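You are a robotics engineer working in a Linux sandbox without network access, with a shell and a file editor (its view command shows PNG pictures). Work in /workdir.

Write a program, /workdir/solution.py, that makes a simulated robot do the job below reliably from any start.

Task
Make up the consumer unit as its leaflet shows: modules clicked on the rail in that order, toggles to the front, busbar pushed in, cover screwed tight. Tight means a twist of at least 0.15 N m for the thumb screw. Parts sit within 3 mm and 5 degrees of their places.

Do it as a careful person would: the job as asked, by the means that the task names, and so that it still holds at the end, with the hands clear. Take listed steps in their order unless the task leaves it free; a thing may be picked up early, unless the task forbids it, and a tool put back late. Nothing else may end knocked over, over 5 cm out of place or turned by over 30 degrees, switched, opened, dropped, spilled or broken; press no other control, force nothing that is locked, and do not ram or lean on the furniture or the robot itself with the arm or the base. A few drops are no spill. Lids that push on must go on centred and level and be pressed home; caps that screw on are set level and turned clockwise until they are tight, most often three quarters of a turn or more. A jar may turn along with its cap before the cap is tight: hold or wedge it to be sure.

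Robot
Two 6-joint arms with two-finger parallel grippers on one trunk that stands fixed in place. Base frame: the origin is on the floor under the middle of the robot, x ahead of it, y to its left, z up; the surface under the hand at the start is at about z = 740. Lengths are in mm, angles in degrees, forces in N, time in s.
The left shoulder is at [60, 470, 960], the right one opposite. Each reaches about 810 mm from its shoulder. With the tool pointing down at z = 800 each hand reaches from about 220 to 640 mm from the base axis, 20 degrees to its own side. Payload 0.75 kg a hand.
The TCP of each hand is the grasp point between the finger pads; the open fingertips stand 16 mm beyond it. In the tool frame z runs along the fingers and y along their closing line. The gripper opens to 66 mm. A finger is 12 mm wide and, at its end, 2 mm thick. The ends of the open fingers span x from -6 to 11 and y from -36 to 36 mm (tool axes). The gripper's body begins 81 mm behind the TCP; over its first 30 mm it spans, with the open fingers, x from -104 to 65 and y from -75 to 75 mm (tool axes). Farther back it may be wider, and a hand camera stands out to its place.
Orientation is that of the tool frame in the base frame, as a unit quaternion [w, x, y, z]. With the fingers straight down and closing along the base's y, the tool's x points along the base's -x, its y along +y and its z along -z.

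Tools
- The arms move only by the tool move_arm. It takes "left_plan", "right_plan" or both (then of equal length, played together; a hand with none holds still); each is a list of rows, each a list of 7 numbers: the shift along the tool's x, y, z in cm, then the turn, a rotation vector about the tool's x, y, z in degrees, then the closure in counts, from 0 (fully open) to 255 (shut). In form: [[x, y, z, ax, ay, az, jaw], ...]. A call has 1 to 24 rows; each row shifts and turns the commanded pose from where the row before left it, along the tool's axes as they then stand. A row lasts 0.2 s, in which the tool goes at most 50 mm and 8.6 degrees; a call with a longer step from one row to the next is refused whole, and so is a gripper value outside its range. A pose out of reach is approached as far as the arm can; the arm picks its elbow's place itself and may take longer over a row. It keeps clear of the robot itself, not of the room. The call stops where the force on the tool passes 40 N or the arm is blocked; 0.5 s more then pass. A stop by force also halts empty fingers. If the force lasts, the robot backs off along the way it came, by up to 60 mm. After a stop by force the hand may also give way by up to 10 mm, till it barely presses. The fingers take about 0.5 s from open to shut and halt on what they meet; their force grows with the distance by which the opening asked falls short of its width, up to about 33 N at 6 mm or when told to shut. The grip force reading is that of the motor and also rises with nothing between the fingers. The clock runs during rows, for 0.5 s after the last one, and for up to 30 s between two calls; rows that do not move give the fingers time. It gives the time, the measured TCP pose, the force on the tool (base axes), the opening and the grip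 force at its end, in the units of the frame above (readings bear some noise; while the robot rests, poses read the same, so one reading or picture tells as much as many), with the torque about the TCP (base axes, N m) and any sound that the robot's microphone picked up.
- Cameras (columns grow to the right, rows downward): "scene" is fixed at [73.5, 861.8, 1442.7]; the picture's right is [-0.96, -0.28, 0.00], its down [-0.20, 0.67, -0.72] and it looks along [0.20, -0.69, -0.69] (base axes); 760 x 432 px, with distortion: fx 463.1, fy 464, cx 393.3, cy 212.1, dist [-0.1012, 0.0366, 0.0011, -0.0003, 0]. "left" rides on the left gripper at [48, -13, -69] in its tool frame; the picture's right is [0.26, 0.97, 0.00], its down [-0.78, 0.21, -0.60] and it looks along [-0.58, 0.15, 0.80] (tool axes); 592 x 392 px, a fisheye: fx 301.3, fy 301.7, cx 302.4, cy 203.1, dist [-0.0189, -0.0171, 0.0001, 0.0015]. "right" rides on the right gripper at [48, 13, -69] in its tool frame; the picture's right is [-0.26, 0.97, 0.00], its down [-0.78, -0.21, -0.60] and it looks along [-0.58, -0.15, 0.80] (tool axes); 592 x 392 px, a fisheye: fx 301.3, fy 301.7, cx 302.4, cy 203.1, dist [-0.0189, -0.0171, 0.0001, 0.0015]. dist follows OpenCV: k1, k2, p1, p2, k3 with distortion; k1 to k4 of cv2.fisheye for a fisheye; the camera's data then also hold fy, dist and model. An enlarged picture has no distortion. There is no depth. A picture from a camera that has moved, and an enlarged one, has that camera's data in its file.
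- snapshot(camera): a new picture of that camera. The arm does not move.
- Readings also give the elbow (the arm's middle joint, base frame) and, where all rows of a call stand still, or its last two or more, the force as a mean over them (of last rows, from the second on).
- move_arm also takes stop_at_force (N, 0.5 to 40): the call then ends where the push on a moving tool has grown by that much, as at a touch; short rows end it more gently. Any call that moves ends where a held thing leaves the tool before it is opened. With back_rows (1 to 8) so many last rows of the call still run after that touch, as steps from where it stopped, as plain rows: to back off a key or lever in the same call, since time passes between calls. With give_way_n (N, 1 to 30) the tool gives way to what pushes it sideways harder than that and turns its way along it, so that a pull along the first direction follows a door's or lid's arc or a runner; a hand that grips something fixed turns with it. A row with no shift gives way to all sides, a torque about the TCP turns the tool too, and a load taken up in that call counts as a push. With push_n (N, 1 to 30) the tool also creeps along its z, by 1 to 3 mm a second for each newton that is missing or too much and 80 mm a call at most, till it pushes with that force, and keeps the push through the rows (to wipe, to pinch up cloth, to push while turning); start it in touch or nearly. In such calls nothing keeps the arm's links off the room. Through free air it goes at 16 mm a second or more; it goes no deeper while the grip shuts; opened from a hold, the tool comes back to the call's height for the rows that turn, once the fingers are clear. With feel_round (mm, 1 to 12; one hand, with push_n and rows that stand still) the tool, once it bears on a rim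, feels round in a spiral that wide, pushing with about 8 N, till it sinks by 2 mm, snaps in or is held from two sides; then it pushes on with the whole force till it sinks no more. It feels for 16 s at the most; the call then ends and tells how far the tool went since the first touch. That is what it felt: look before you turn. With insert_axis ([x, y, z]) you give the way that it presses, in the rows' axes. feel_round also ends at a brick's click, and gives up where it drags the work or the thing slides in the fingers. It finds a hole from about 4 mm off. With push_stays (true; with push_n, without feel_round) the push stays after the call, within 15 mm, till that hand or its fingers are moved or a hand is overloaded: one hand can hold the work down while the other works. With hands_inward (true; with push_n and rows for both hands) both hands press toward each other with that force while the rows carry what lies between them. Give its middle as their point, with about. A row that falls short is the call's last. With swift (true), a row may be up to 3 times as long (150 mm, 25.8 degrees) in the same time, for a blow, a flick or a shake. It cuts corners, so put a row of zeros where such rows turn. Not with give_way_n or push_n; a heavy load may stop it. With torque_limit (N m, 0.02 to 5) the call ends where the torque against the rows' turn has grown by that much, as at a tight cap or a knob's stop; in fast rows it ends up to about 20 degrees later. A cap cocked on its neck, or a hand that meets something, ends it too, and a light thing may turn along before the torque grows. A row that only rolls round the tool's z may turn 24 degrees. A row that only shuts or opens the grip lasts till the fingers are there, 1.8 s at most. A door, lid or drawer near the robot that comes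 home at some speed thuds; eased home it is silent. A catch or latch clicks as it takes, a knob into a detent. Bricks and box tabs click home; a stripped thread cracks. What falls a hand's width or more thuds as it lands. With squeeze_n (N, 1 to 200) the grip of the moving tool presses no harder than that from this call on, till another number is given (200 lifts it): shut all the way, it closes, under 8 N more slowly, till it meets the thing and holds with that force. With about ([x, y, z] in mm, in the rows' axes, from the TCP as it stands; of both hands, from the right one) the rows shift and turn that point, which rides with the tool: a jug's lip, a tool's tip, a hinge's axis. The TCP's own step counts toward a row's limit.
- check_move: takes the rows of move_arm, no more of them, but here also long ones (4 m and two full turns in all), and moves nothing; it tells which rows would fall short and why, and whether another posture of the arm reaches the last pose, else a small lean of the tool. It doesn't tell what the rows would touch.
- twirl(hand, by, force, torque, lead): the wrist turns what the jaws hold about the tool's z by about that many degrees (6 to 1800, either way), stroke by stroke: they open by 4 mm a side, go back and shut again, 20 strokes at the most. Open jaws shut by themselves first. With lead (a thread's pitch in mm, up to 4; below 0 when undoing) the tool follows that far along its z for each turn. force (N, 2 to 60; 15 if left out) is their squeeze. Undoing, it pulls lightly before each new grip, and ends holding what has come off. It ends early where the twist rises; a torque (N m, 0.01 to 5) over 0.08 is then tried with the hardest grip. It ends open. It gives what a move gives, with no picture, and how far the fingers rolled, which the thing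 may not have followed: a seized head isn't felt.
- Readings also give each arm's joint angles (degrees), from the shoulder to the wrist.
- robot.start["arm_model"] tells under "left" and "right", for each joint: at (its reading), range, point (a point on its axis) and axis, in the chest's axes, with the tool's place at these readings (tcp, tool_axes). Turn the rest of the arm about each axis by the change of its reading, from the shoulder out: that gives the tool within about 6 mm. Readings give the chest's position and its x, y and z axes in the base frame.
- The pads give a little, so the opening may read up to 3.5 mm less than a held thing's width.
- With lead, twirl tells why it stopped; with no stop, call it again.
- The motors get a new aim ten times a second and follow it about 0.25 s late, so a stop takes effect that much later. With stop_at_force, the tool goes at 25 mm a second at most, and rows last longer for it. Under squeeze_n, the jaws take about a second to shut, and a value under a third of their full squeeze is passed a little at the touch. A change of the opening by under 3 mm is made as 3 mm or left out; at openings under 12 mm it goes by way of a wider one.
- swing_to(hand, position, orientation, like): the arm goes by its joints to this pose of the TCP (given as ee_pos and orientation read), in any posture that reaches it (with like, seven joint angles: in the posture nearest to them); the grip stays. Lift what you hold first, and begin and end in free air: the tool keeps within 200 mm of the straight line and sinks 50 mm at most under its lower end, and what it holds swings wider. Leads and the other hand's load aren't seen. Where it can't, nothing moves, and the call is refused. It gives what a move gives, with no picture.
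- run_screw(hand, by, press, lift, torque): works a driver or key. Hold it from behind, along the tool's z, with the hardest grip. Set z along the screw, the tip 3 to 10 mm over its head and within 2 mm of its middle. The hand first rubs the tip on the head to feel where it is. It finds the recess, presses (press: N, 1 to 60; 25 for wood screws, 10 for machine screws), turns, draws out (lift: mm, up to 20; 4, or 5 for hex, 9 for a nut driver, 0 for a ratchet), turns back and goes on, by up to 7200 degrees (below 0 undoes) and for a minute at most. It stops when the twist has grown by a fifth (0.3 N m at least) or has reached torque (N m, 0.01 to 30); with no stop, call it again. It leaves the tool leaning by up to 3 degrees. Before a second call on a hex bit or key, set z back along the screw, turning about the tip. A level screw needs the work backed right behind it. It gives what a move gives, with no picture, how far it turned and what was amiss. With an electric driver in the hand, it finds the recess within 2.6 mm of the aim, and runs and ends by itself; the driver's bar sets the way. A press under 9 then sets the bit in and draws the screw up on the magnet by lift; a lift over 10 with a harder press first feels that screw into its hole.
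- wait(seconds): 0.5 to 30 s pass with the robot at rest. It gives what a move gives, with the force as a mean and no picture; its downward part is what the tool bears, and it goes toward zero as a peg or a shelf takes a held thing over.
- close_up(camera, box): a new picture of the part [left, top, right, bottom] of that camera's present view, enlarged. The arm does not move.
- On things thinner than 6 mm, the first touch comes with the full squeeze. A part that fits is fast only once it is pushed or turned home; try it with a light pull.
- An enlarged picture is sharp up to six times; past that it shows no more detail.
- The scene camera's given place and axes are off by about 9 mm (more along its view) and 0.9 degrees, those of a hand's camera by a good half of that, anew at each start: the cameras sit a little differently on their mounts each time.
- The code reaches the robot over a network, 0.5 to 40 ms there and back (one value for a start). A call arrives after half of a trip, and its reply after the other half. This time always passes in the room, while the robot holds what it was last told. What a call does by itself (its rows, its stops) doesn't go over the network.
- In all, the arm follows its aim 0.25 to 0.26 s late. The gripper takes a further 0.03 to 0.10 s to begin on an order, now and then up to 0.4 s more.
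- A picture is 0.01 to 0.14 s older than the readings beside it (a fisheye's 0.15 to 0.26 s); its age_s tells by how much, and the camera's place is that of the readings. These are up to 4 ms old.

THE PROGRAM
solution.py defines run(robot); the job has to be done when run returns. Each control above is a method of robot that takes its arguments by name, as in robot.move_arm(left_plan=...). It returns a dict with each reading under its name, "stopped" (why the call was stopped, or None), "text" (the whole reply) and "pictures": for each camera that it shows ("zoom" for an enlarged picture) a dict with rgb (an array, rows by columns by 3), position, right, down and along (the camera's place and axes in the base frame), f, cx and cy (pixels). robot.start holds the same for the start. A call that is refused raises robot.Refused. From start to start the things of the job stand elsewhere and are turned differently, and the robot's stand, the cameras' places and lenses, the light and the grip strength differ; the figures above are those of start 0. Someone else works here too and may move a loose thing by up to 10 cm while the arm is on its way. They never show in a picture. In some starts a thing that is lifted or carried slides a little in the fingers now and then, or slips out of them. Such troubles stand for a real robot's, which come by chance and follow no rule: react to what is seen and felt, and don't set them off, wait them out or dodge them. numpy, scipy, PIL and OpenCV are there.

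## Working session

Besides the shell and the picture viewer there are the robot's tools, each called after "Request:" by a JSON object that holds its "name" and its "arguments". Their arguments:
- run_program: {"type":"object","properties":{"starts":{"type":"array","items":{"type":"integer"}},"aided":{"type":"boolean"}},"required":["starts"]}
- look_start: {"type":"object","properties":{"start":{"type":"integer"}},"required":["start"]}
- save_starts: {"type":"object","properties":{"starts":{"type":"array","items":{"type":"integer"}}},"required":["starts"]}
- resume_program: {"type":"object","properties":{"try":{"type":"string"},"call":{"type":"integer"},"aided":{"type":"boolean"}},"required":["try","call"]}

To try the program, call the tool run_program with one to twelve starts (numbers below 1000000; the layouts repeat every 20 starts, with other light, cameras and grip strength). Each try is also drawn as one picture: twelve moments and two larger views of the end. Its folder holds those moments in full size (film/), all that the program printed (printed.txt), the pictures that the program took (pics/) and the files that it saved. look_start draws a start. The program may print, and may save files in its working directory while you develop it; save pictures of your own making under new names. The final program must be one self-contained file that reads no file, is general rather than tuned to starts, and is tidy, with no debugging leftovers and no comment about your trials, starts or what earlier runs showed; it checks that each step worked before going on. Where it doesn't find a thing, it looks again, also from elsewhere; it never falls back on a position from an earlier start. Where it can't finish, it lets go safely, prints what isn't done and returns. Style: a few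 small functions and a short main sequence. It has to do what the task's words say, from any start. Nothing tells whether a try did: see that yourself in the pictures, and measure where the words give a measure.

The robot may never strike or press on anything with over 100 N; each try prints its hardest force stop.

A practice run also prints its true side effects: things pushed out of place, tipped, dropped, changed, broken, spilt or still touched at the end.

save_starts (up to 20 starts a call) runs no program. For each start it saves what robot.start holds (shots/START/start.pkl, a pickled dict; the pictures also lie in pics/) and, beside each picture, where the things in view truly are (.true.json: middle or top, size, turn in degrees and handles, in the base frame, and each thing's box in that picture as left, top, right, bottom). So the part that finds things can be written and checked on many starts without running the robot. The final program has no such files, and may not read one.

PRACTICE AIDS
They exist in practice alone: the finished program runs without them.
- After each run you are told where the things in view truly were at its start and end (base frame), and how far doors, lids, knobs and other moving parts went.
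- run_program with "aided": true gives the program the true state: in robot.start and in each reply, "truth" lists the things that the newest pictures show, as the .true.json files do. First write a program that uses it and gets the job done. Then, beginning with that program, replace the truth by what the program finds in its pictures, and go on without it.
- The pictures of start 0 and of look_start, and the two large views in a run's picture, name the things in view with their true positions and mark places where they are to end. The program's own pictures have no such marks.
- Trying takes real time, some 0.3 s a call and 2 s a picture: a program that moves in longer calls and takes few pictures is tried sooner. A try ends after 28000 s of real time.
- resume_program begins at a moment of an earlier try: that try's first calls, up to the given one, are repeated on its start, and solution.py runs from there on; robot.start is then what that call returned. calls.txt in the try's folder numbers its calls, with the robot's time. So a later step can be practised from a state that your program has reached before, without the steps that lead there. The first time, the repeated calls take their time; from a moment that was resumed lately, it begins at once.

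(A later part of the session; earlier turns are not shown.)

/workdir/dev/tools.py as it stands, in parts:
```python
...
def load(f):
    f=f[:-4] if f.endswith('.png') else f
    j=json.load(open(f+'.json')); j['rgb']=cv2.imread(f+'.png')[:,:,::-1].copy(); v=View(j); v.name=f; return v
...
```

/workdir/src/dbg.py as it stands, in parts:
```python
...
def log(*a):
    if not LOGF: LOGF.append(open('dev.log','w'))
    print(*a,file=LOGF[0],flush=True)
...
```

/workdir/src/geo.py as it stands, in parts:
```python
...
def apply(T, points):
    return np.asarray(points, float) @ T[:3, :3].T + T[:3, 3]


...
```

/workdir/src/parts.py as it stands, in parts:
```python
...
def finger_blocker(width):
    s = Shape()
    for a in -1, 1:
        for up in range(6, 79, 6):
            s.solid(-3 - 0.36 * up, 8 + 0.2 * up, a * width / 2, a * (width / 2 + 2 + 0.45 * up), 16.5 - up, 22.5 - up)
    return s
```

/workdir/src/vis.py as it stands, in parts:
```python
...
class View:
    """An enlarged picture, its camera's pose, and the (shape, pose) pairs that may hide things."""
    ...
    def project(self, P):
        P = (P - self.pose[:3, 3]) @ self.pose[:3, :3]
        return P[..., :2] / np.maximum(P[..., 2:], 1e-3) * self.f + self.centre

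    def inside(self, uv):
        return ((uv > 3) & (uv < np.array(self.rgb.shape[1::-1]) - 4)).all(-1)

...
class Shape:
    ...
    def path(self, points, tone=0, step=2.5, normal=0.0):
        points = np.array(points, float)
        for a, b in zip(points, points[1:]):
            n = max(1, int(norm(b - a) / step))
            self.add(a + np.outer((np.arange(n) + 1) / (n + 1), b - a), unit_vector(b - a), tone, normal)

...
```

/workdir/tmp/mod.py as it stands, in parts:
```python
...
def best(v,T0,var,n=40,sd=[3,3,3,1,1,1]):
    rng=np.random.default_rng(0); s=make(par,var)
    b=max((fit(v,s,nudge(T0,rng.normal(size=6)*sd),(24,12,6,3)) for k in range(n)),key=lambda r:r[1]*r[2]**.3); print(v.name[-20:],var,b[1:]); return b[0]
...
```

View /workdir/tmp/a.png

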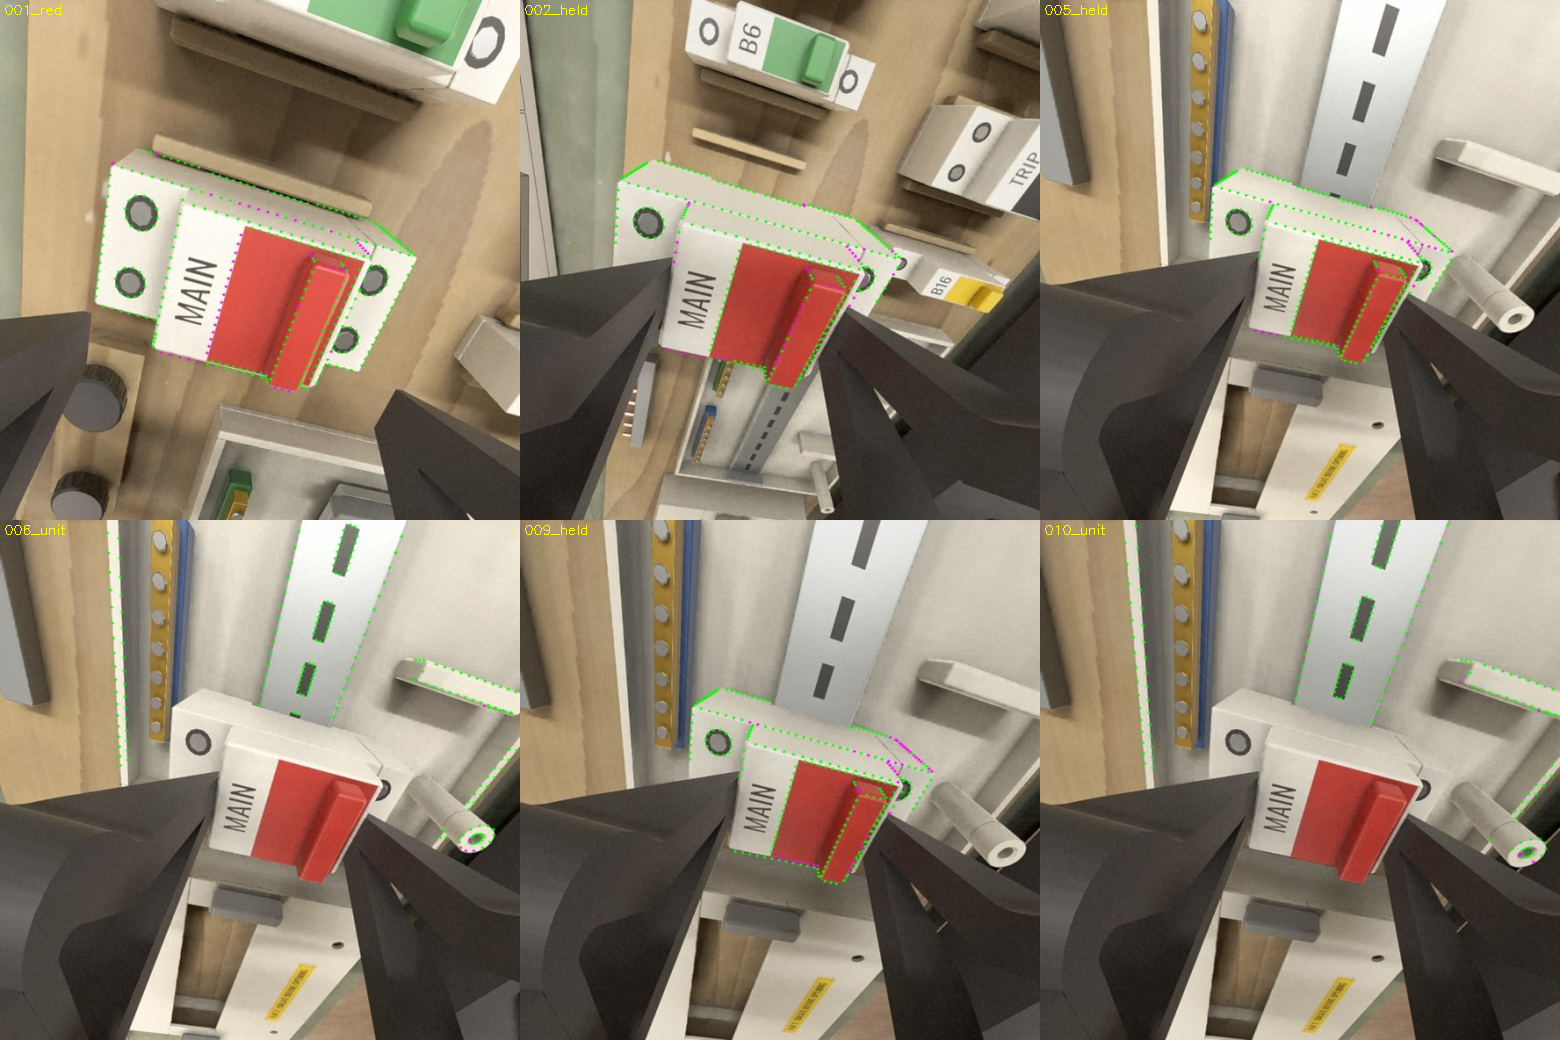

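```bash
cd /workdir
cat > tmp/t.py <<'E'
import sys; sys.path.insert(0,'src')
from dbg import *
ims=[];leaf=[]
for st in (2,8,9,10,13,14,16):
    LOG,U,tr=pickle.load(open(f'runs/011_start{st}/log.pkl','rb'))
    g=np.stack(np.meshgrid(np.arange(-470,720,1.6),np.arange(330,-230,-1.6)),-1); P=apply(U,np.dstack([g,0*g[...,0]]))
    out=np.zeros(g.shape[:2]+(3,),np.uint8); best=np.full(g.shape[:2],1e9)
    for e in LOG:
        if e['tag']=='leaf': leaf.append(cv2.resize(e['rgb'][::-1,::-1,::-1],(530,418)))
        if e['tag'] not in('over','mod','cover','back'): continue
        v=View(dict(rgb=e['rgb'],f=e['f'],cx=e['c'][0],cy=e['c'][1]),e['pose'],[(finger_blocker(e['width']),e['tool'])])
        uv=v.project(P); ok=v.inside(uv)&(e['rgb'].max(2)[uv[...,1].clip(0,e['rgb'].shape[0]-1).astype(int),uv[...,0].clip(0,e['rgb'].shape[1]-1).astype(int)]>0)
        d=norm(uv-[296,150],axis=-1)+1e9*~ok; m=d<best; best[m]=d[m]
        out[m]=cv2.remap(e['rgb'][:,:,::-1].copy(),uv.astype(np.float32),None,1)[m]
    cv2.putText(out,str(st),(5,20),0,.7,(0,255,255),2); ims.append(out)
ims.append(ims[0]*0)
cv2.imwrite('tmp/a.png',np.vstack([np.hstack(ims[i:i+2]) for i in range(0,8,2)]))
cv2.imwrite('tmp/b.png',np.vstack([np.hstack(leaf[i:i+3]) for i in (0,3)]))
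E
python tmp/t.py
```

```text
(no output)
```

View /workdir/tmp/a.png

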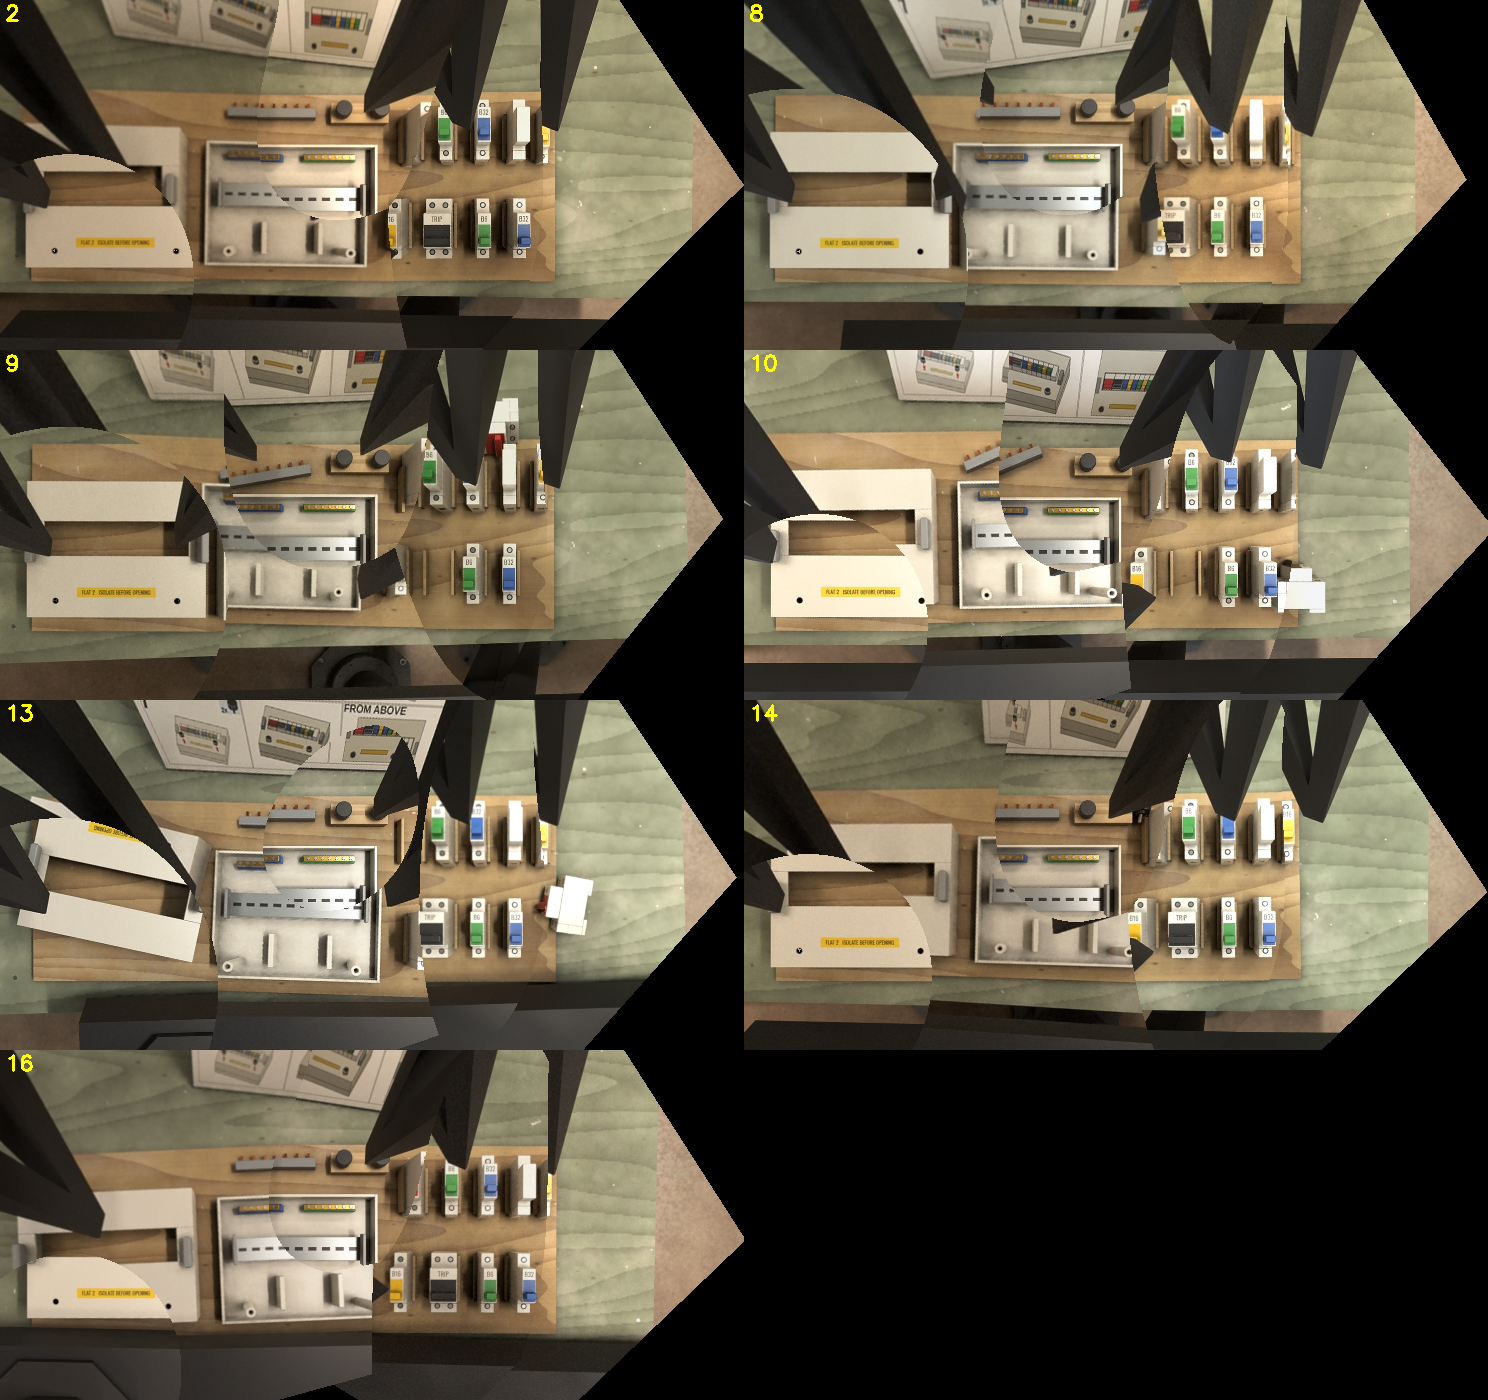

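View /workdir/tmp/b.png

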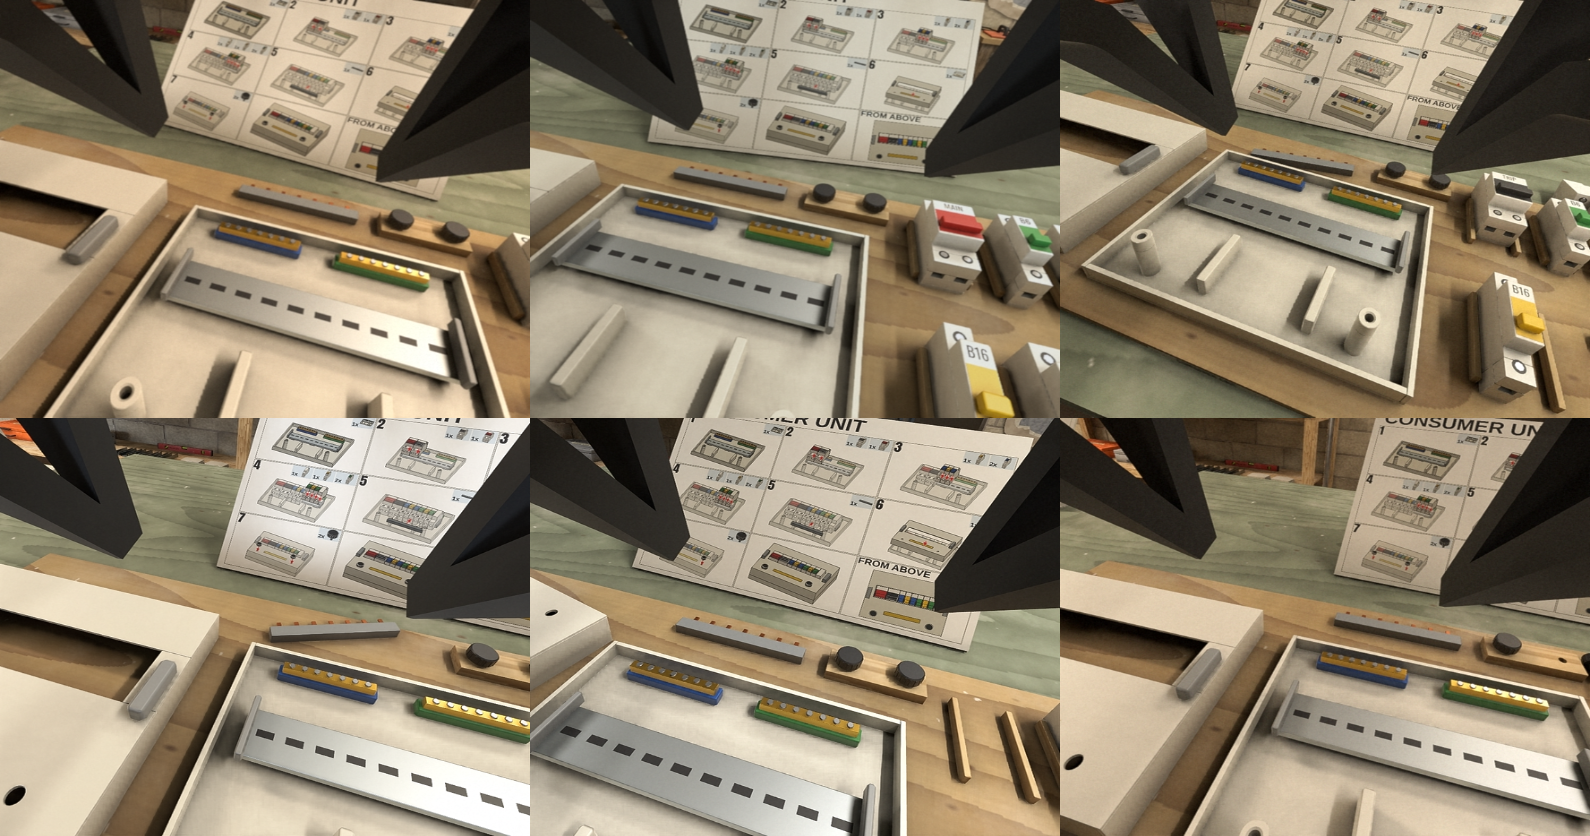

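```bash
cd /workdir && ls && wc -l src/*.py && cat src/geo.py src/arm.py
```

```text
dev
old
pics
runs
shots
solution.py
src
start0
tmp
  215 src/arm.py
   61 src/calib.py
   48 src/dbg.py
   47 src/exp.py
   56 src/geo.py
  109 src/parts.py
  163 src/vis.py
  699 total
import numpy as np
import cv2
from scipy.spatial.transform import Rotation


# ---------------------------------------------------------------- rigid motions

def turn(x=0.0, y=0.0, z=0.0):
    """The 4x4 pose of a rotation vector in degrees."""
    T = np.eye(4)
    T[:3, :3] = cv2.Rodrigues(np.radians([x, y, z]).astype(float))[0]
    return T


def shift(x=0.0, y=0.0, z=0.0):
    T = np.eye(4)
    T[:3, 3] = x, y, z
    return T


def inv(T):
    out = np.eye(4)
    out[:3, :3] = T[:3, :3].T
    out[:3, 3] = -T[:3, :3].T @ T[:3, 3]
    return out


def apply(T, points):
    return np.asarray(points, float) @ T[:3, :3].T + T[:3, 3]


def rotvec(T):
    return np.degrees(Rotation.from_matrix(T[:3, :3]).as_rotvec())


def gap(A, B):
    """Shift (mm) and turn (degrees) that lead from pose A to pose B, in the outer axes."""
    return np.r_[B[:3, 3] - A[:3, 3], rotvec(B @ inv(A))]


def nudge(T, step):
    """The pose that lies at the given gap from T."""
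    out = turn(*step[3:]) @ T
    out[:3, 3] = T[:3, 3] + step[:3]
    return out


def yaw_of(T):
    return np.degrees(np.arctan2(T[1, 0], T[0, 0]))


def unit_vector(v):
    return v / np.linalg.norm(v, axis=-1, keepdims=True)


norm = np.linalg.norm
from parts import *


# ---------------------------------------------------------------- the arms

class Trouble(Exception):
    """A step that did not work."""


class Chain:
    """The six turning joints of an arm, from the robot's arm model."""
    JOINTS = [0, 1, 3, 4, 5, 6]

    def __init__(self, start, hand):
        model = start['arm_model'][hand]
        chest = shift(*start['chest position'])
        chest[:3, :3] = np.transpose(start['chest axes'])
        self.home = np.array(model['at'])[self.JOINTS]
        self.low, self.high = np.array(model['range'])[self.JOINTS].T + [[4, 4, 20, 4, 4, 4], [-4] * 6]
        self.points = apply(chest, np.array(model['point'])[self.JOINTS])
        self.axes = unit_vector(np.array(model['axis'])[self.JOINTS] @ chest[:3, :3].T)
        tool = shift(*model['tcp'])
        tool[:3, :3] = Rotation.from_matrix(np.transpose(model['tool_axes'])).as_matrix()
        self.tool = chest @ tool

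    def forward(self, q):
        """The tool's pose, and its gap per degree of each joint."""
        T, points, axes = np.eye(4), [], []
        for point, axis, angle in zip(self.points, self.axes, q - self.home):
            points.append(apply(T, point))
            axes.append(T[:3, :3] @ axis)
            step = turn(*(axis * angle))
            step[:3, 3] = point - step[:3, :3] @ point
            T = T @ step
        T = T @ self.tool
        return T, np.c_[np.radians(np.cross(axes, T[:3, 3] - np.array(points))), axes].T

    def solve(self, T, q):
        """Joint angles near q that put the tool at T, or None."""
        q, scale = np.array(q, float), np.array([1, 1, 1, 3, 3, 3])
        for _ in range(25):
            at, J = self.forward(q)
            miss, J = gap(at, T) * scale, J * scale[:, None]
            if norm(miss) < 0.01:
                return q
            step = np.linalg.solve(J.T @ J + 1e-3 * np.eye(6), J.T @ miss)
            q += step * min(1, 35 / np.abs(step).max())
        return None

    def posture(self, T):
        """The elbow-up joint angles for T, or None if they lie out of range."""
        q = self.solve(T, self.seed(T))
        if q is None:
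            return None
        q = (q + 180) % 360 - 180
        return q if (q > self.low).all() and (q < self.high).all() and q[4] > 8 else None

    def seed(self, T):
        def bearing(v):
            return np.degrees(np.arctan2(v[1], v[0]))
        q = np.array([self.home[0], 25, 95, 0, 60, 0])
        wrist = T[:3, 3] - 200 * T[:3, 2]
        q[0] += self.axes[0, 2] * (bearing(wrist - self.points[0]) - bearing(self.tool[:3, 3] - self.points[0]))
        at, J = self.forward(q)
        q[5] = gap(at, T)[3:] @ J[3:, 5]
        return q


class Arm:
    """One arm with its hand and camera. Poses are true ones, as far as calibration tells."""
    PLAY = np.array([0.05, 0.08, 0.1, 0.05, 0.06, 0.05])      # degrees by which a link trails its motor
    STIFFNESS = np.array([1.6, 2.0, 5.5, 0.6, 1.5, 0.12])     # N m per degree

    def __init__(self, robot, hand):
        self.robot, self.hand = robot, hand
        self.chain = Chain(robot.start, hand)
        self.q, self.lead, self.side = self.chain.home.copy(), np.zeros(6), np.zeros(6)
        self.offset, self.flange = np.zeros(6), np.eye(4)
        self.read_mount = inv(self.chain.tool) @ camera_pose(robot.start['pictures'][hand])
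        self.mount = self.read_mount
        self.jaw, self.reply = 0, robot.start

    def reading(self, name):
        return self.reply[f'{self.hand}_{name}']

    @property
    def width(self):
        return self.reading('grip_width')

    @property
    def pose(self):
        return self.pose_at(self.q - self.PLAY * self.side)

    def pose_at(self, q):
        return self.chain.forward(q + self.offset)[0] @ self.flange

    def joints_for(self, T, near=None):
        T = T @ inv(self.flange)
        q = self.chain.posture(T) if near is None else self.chain.solve(T, near + self.offset)
        return None if q is None else q - self.offset

    def reaches(self, *poses):
        return all(self.joints_for(T) is not None for T in poses)

    def call(self, tool, **arguments):
        """Runs one of the robot's tools and notes where the joints have got to."""
        self.reply = getattr(self.robot, tool)(**arguments)
        T, (w, *v) = shift(*self.reading('ee_pos')), self.reading('orientation')
        T[:3, :3] = Rotation.from_quat([*v, w]).as_matrix()
        before, self.q = self.q, self.chain.solve(T, np.array(self.reading('joint angles'))[Chain.JOINTS])
        self.side = np.clip(self.side + (self.q - before) / self.PLAY, -1, 1)
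        self.lead = self.lead - (self.q - before)

    def command(self, joints, **options):
        """Commands a run of joint angles as rows of move_arm."""
        rows, at = [], self.chain.forward(self.q + self.lead)[0]
        for q in joints:
            goal = self.chain.forward(q)[0]
            step = gap(at, goal)
            for left in range(int(max(norm(step[:3]) / 48, norm(step[3:]) / 8.3)) + 1, 0, -1):
                then = nudge(at, gap(at, goal) / left)
                rows.append([*map(float, (inv(at) @ then)[:3, 3] / 10), *map(float, rotvec(inv(at) @ then)), self.jaw])
                at = then
        self.lead = joints[-1] - self.q
        for first in range(0, len(rows), 24):
            self.call('move_arm', **{self.hand + '_plan': rows[first:first + 24]}, **options)
            if self.reply['stopped']:
                self.lead = np.zeros(6)
                raise Trouble(f'the {self.hand} arm was stopped: {self.reply["stopped"]}')

    def band(self, q):
        """The least and the most by which a command can lead a joint that friction still holds."""
        reach = norm(self.chain.forward(q)[0][:2, 3] - self.chain.points[0, :2])
        friction = np.array([0.06, 0.25 + 0.0017 * reach, 0.22, 0.06, 0.06, 0.06])
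        sag = np.array([0, 0.6 - 0.003 * reach, 0, 0, 0, 0])
        return sag - friction, sag + friction

    def follow(self, joints, rest=1, push=None, **options):
        """Takes the links through a run of joint angles, leading each joint by its friction. With
        push (a force, or one for each step), the tool bears on what it touches with that force."""
        joints = list(joints) + [joints[-1]] * rest
        forces = np.zeros((1, 3)) if push is None else np.atleast_2d(push)
        at, aim, commands = self.q - self.PLAY * self.side, self.q + self.lead, []
        for i, q in enumerate(joints):
            low, high = self.band(q) + q + np.outer([-1, 1], self.PLAY)
            aim = np.select([q - at > 0.04, q - at < -0.04], [high, low], np.clip(aim, low, high))
            at = np.where(np.abs(q - at) > 0.04, q, at)
            torque = forces[min(i, len(forces) - 1)] @ self.chain.forward(q)[1][:3] / np.radians(1000)
            commands.append(aim + torque / self.STIFFNESS)
        self.command(commands, **options)
        if push is None:
            self.lead = np.clip(self.lead, *self.band(self.q))

    def route(self, poses, step):
        """Joint angles along straight lines through the poses, eased at both ends of each."""
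        q, at, joints = self.q, self.pose, []
        for T in poses:
            goal = self.joints_for(T)
            if goal is None:
                raise Trouble(f'a place is out of the {self.hand} arm\'s reach')
            start, turns = q, np.abs(goal - q).max() * (norm(gap(at, T)[3:]) > 8)
            n = int(max(norm(T[:3, 3] - at[:3, 3]) / step, turns / 6.5)) + 1
            n += min(n - 1, 2)
            pace = np.cumsum(np.minimum(np.minimum(np.arange(1, n + 1), np.arange(n, 0, -1)), 3.0))
            for share in pace / pace[-1]:
                then = nudge(at, gap(at, T) * share)
                if turns:
                    then[:3, :3] = self.pose_at(start + (goal - start) * share)[:3, :3]
                q = self.joints_for(then, q)
                if q is None:
                    raise Trouble(f'the way is out of the {self.hand} arm\'s reach')
                joints.append(q)
            at = T
        return joints

    def go(self, *poses, step=35, **options):
        self.follow(self.route(poses, step), **options)

    def settle(self, T, within=0.6, tries=4):
        """Corrects the pose till the tool is that near to T."""
        for _ in range(tries):
            if norm(gap(self.pose, T) * [1, 1, 0.5, 1, 1, 0.7]) < within:
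                break
            self.go(T)

    def grip(self, width, **options):
        """Sets the opening; 0 shuts the fingers on what is between them."""
        self.jaw = int(np.interp(width, [0, 21.9, 42.9, 65.9], [255, 170, 90, 0]))
        self.command([self.q + self.lead], **options)

    def picture(self, box):
        pic = self.robot.close_up(camera=self.hand, box=box)['pictures']['zoom']
        self.q = self.chain.solve(camera_pose(pic) @ inv(self.read_mount), self.q)
        return View(pic, self.pose @ self.mount, [(finger_blocker(self.width), self.pose)])

    def look(self, points, margin=15):
        """A picture of the part of the camera's view that holds the points."""
        P = apply(inv(self.pose @ self.mount), points)
        r = np.hypot(P[:, :1], P[:, 1:2]) + 1e-6
        uv = np.clip(P[:, :2] / r * np.arctan2(r, P[:, 2:]) * 300 + [302, 203], [70, 0], [530, 392])
        low, high = uv.min(0) - margin, uv.max(0) + margin
        half = np.maximum(high - low, 0.8 * (high - low).max().clip(120)) / 2
        middle = np.clip((low + high) / 2, half, [592, 392] - half)
        return self.picture([int(v) for v in np.clip([*(middle - half), *(middle + half)], 0, [592, 392] * 2)])


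def camera_pose(pic):
    T = shift(*pic['position'])
    T[:3, :3] = Rotation.from_matrix(np.c_[pic['right'], pic['down'], pic['along']]).as_matrix()
    return T


def down(place, yaw, tilt=0.0, roll=0.0):
    """The tool pointing down, its camera looking toward yaw; tilt swings the fingers that way."""
    return shift(*place) @ turn(z=yaw) @ turn(y=180 - tilt) @ turn(x=roll)
```

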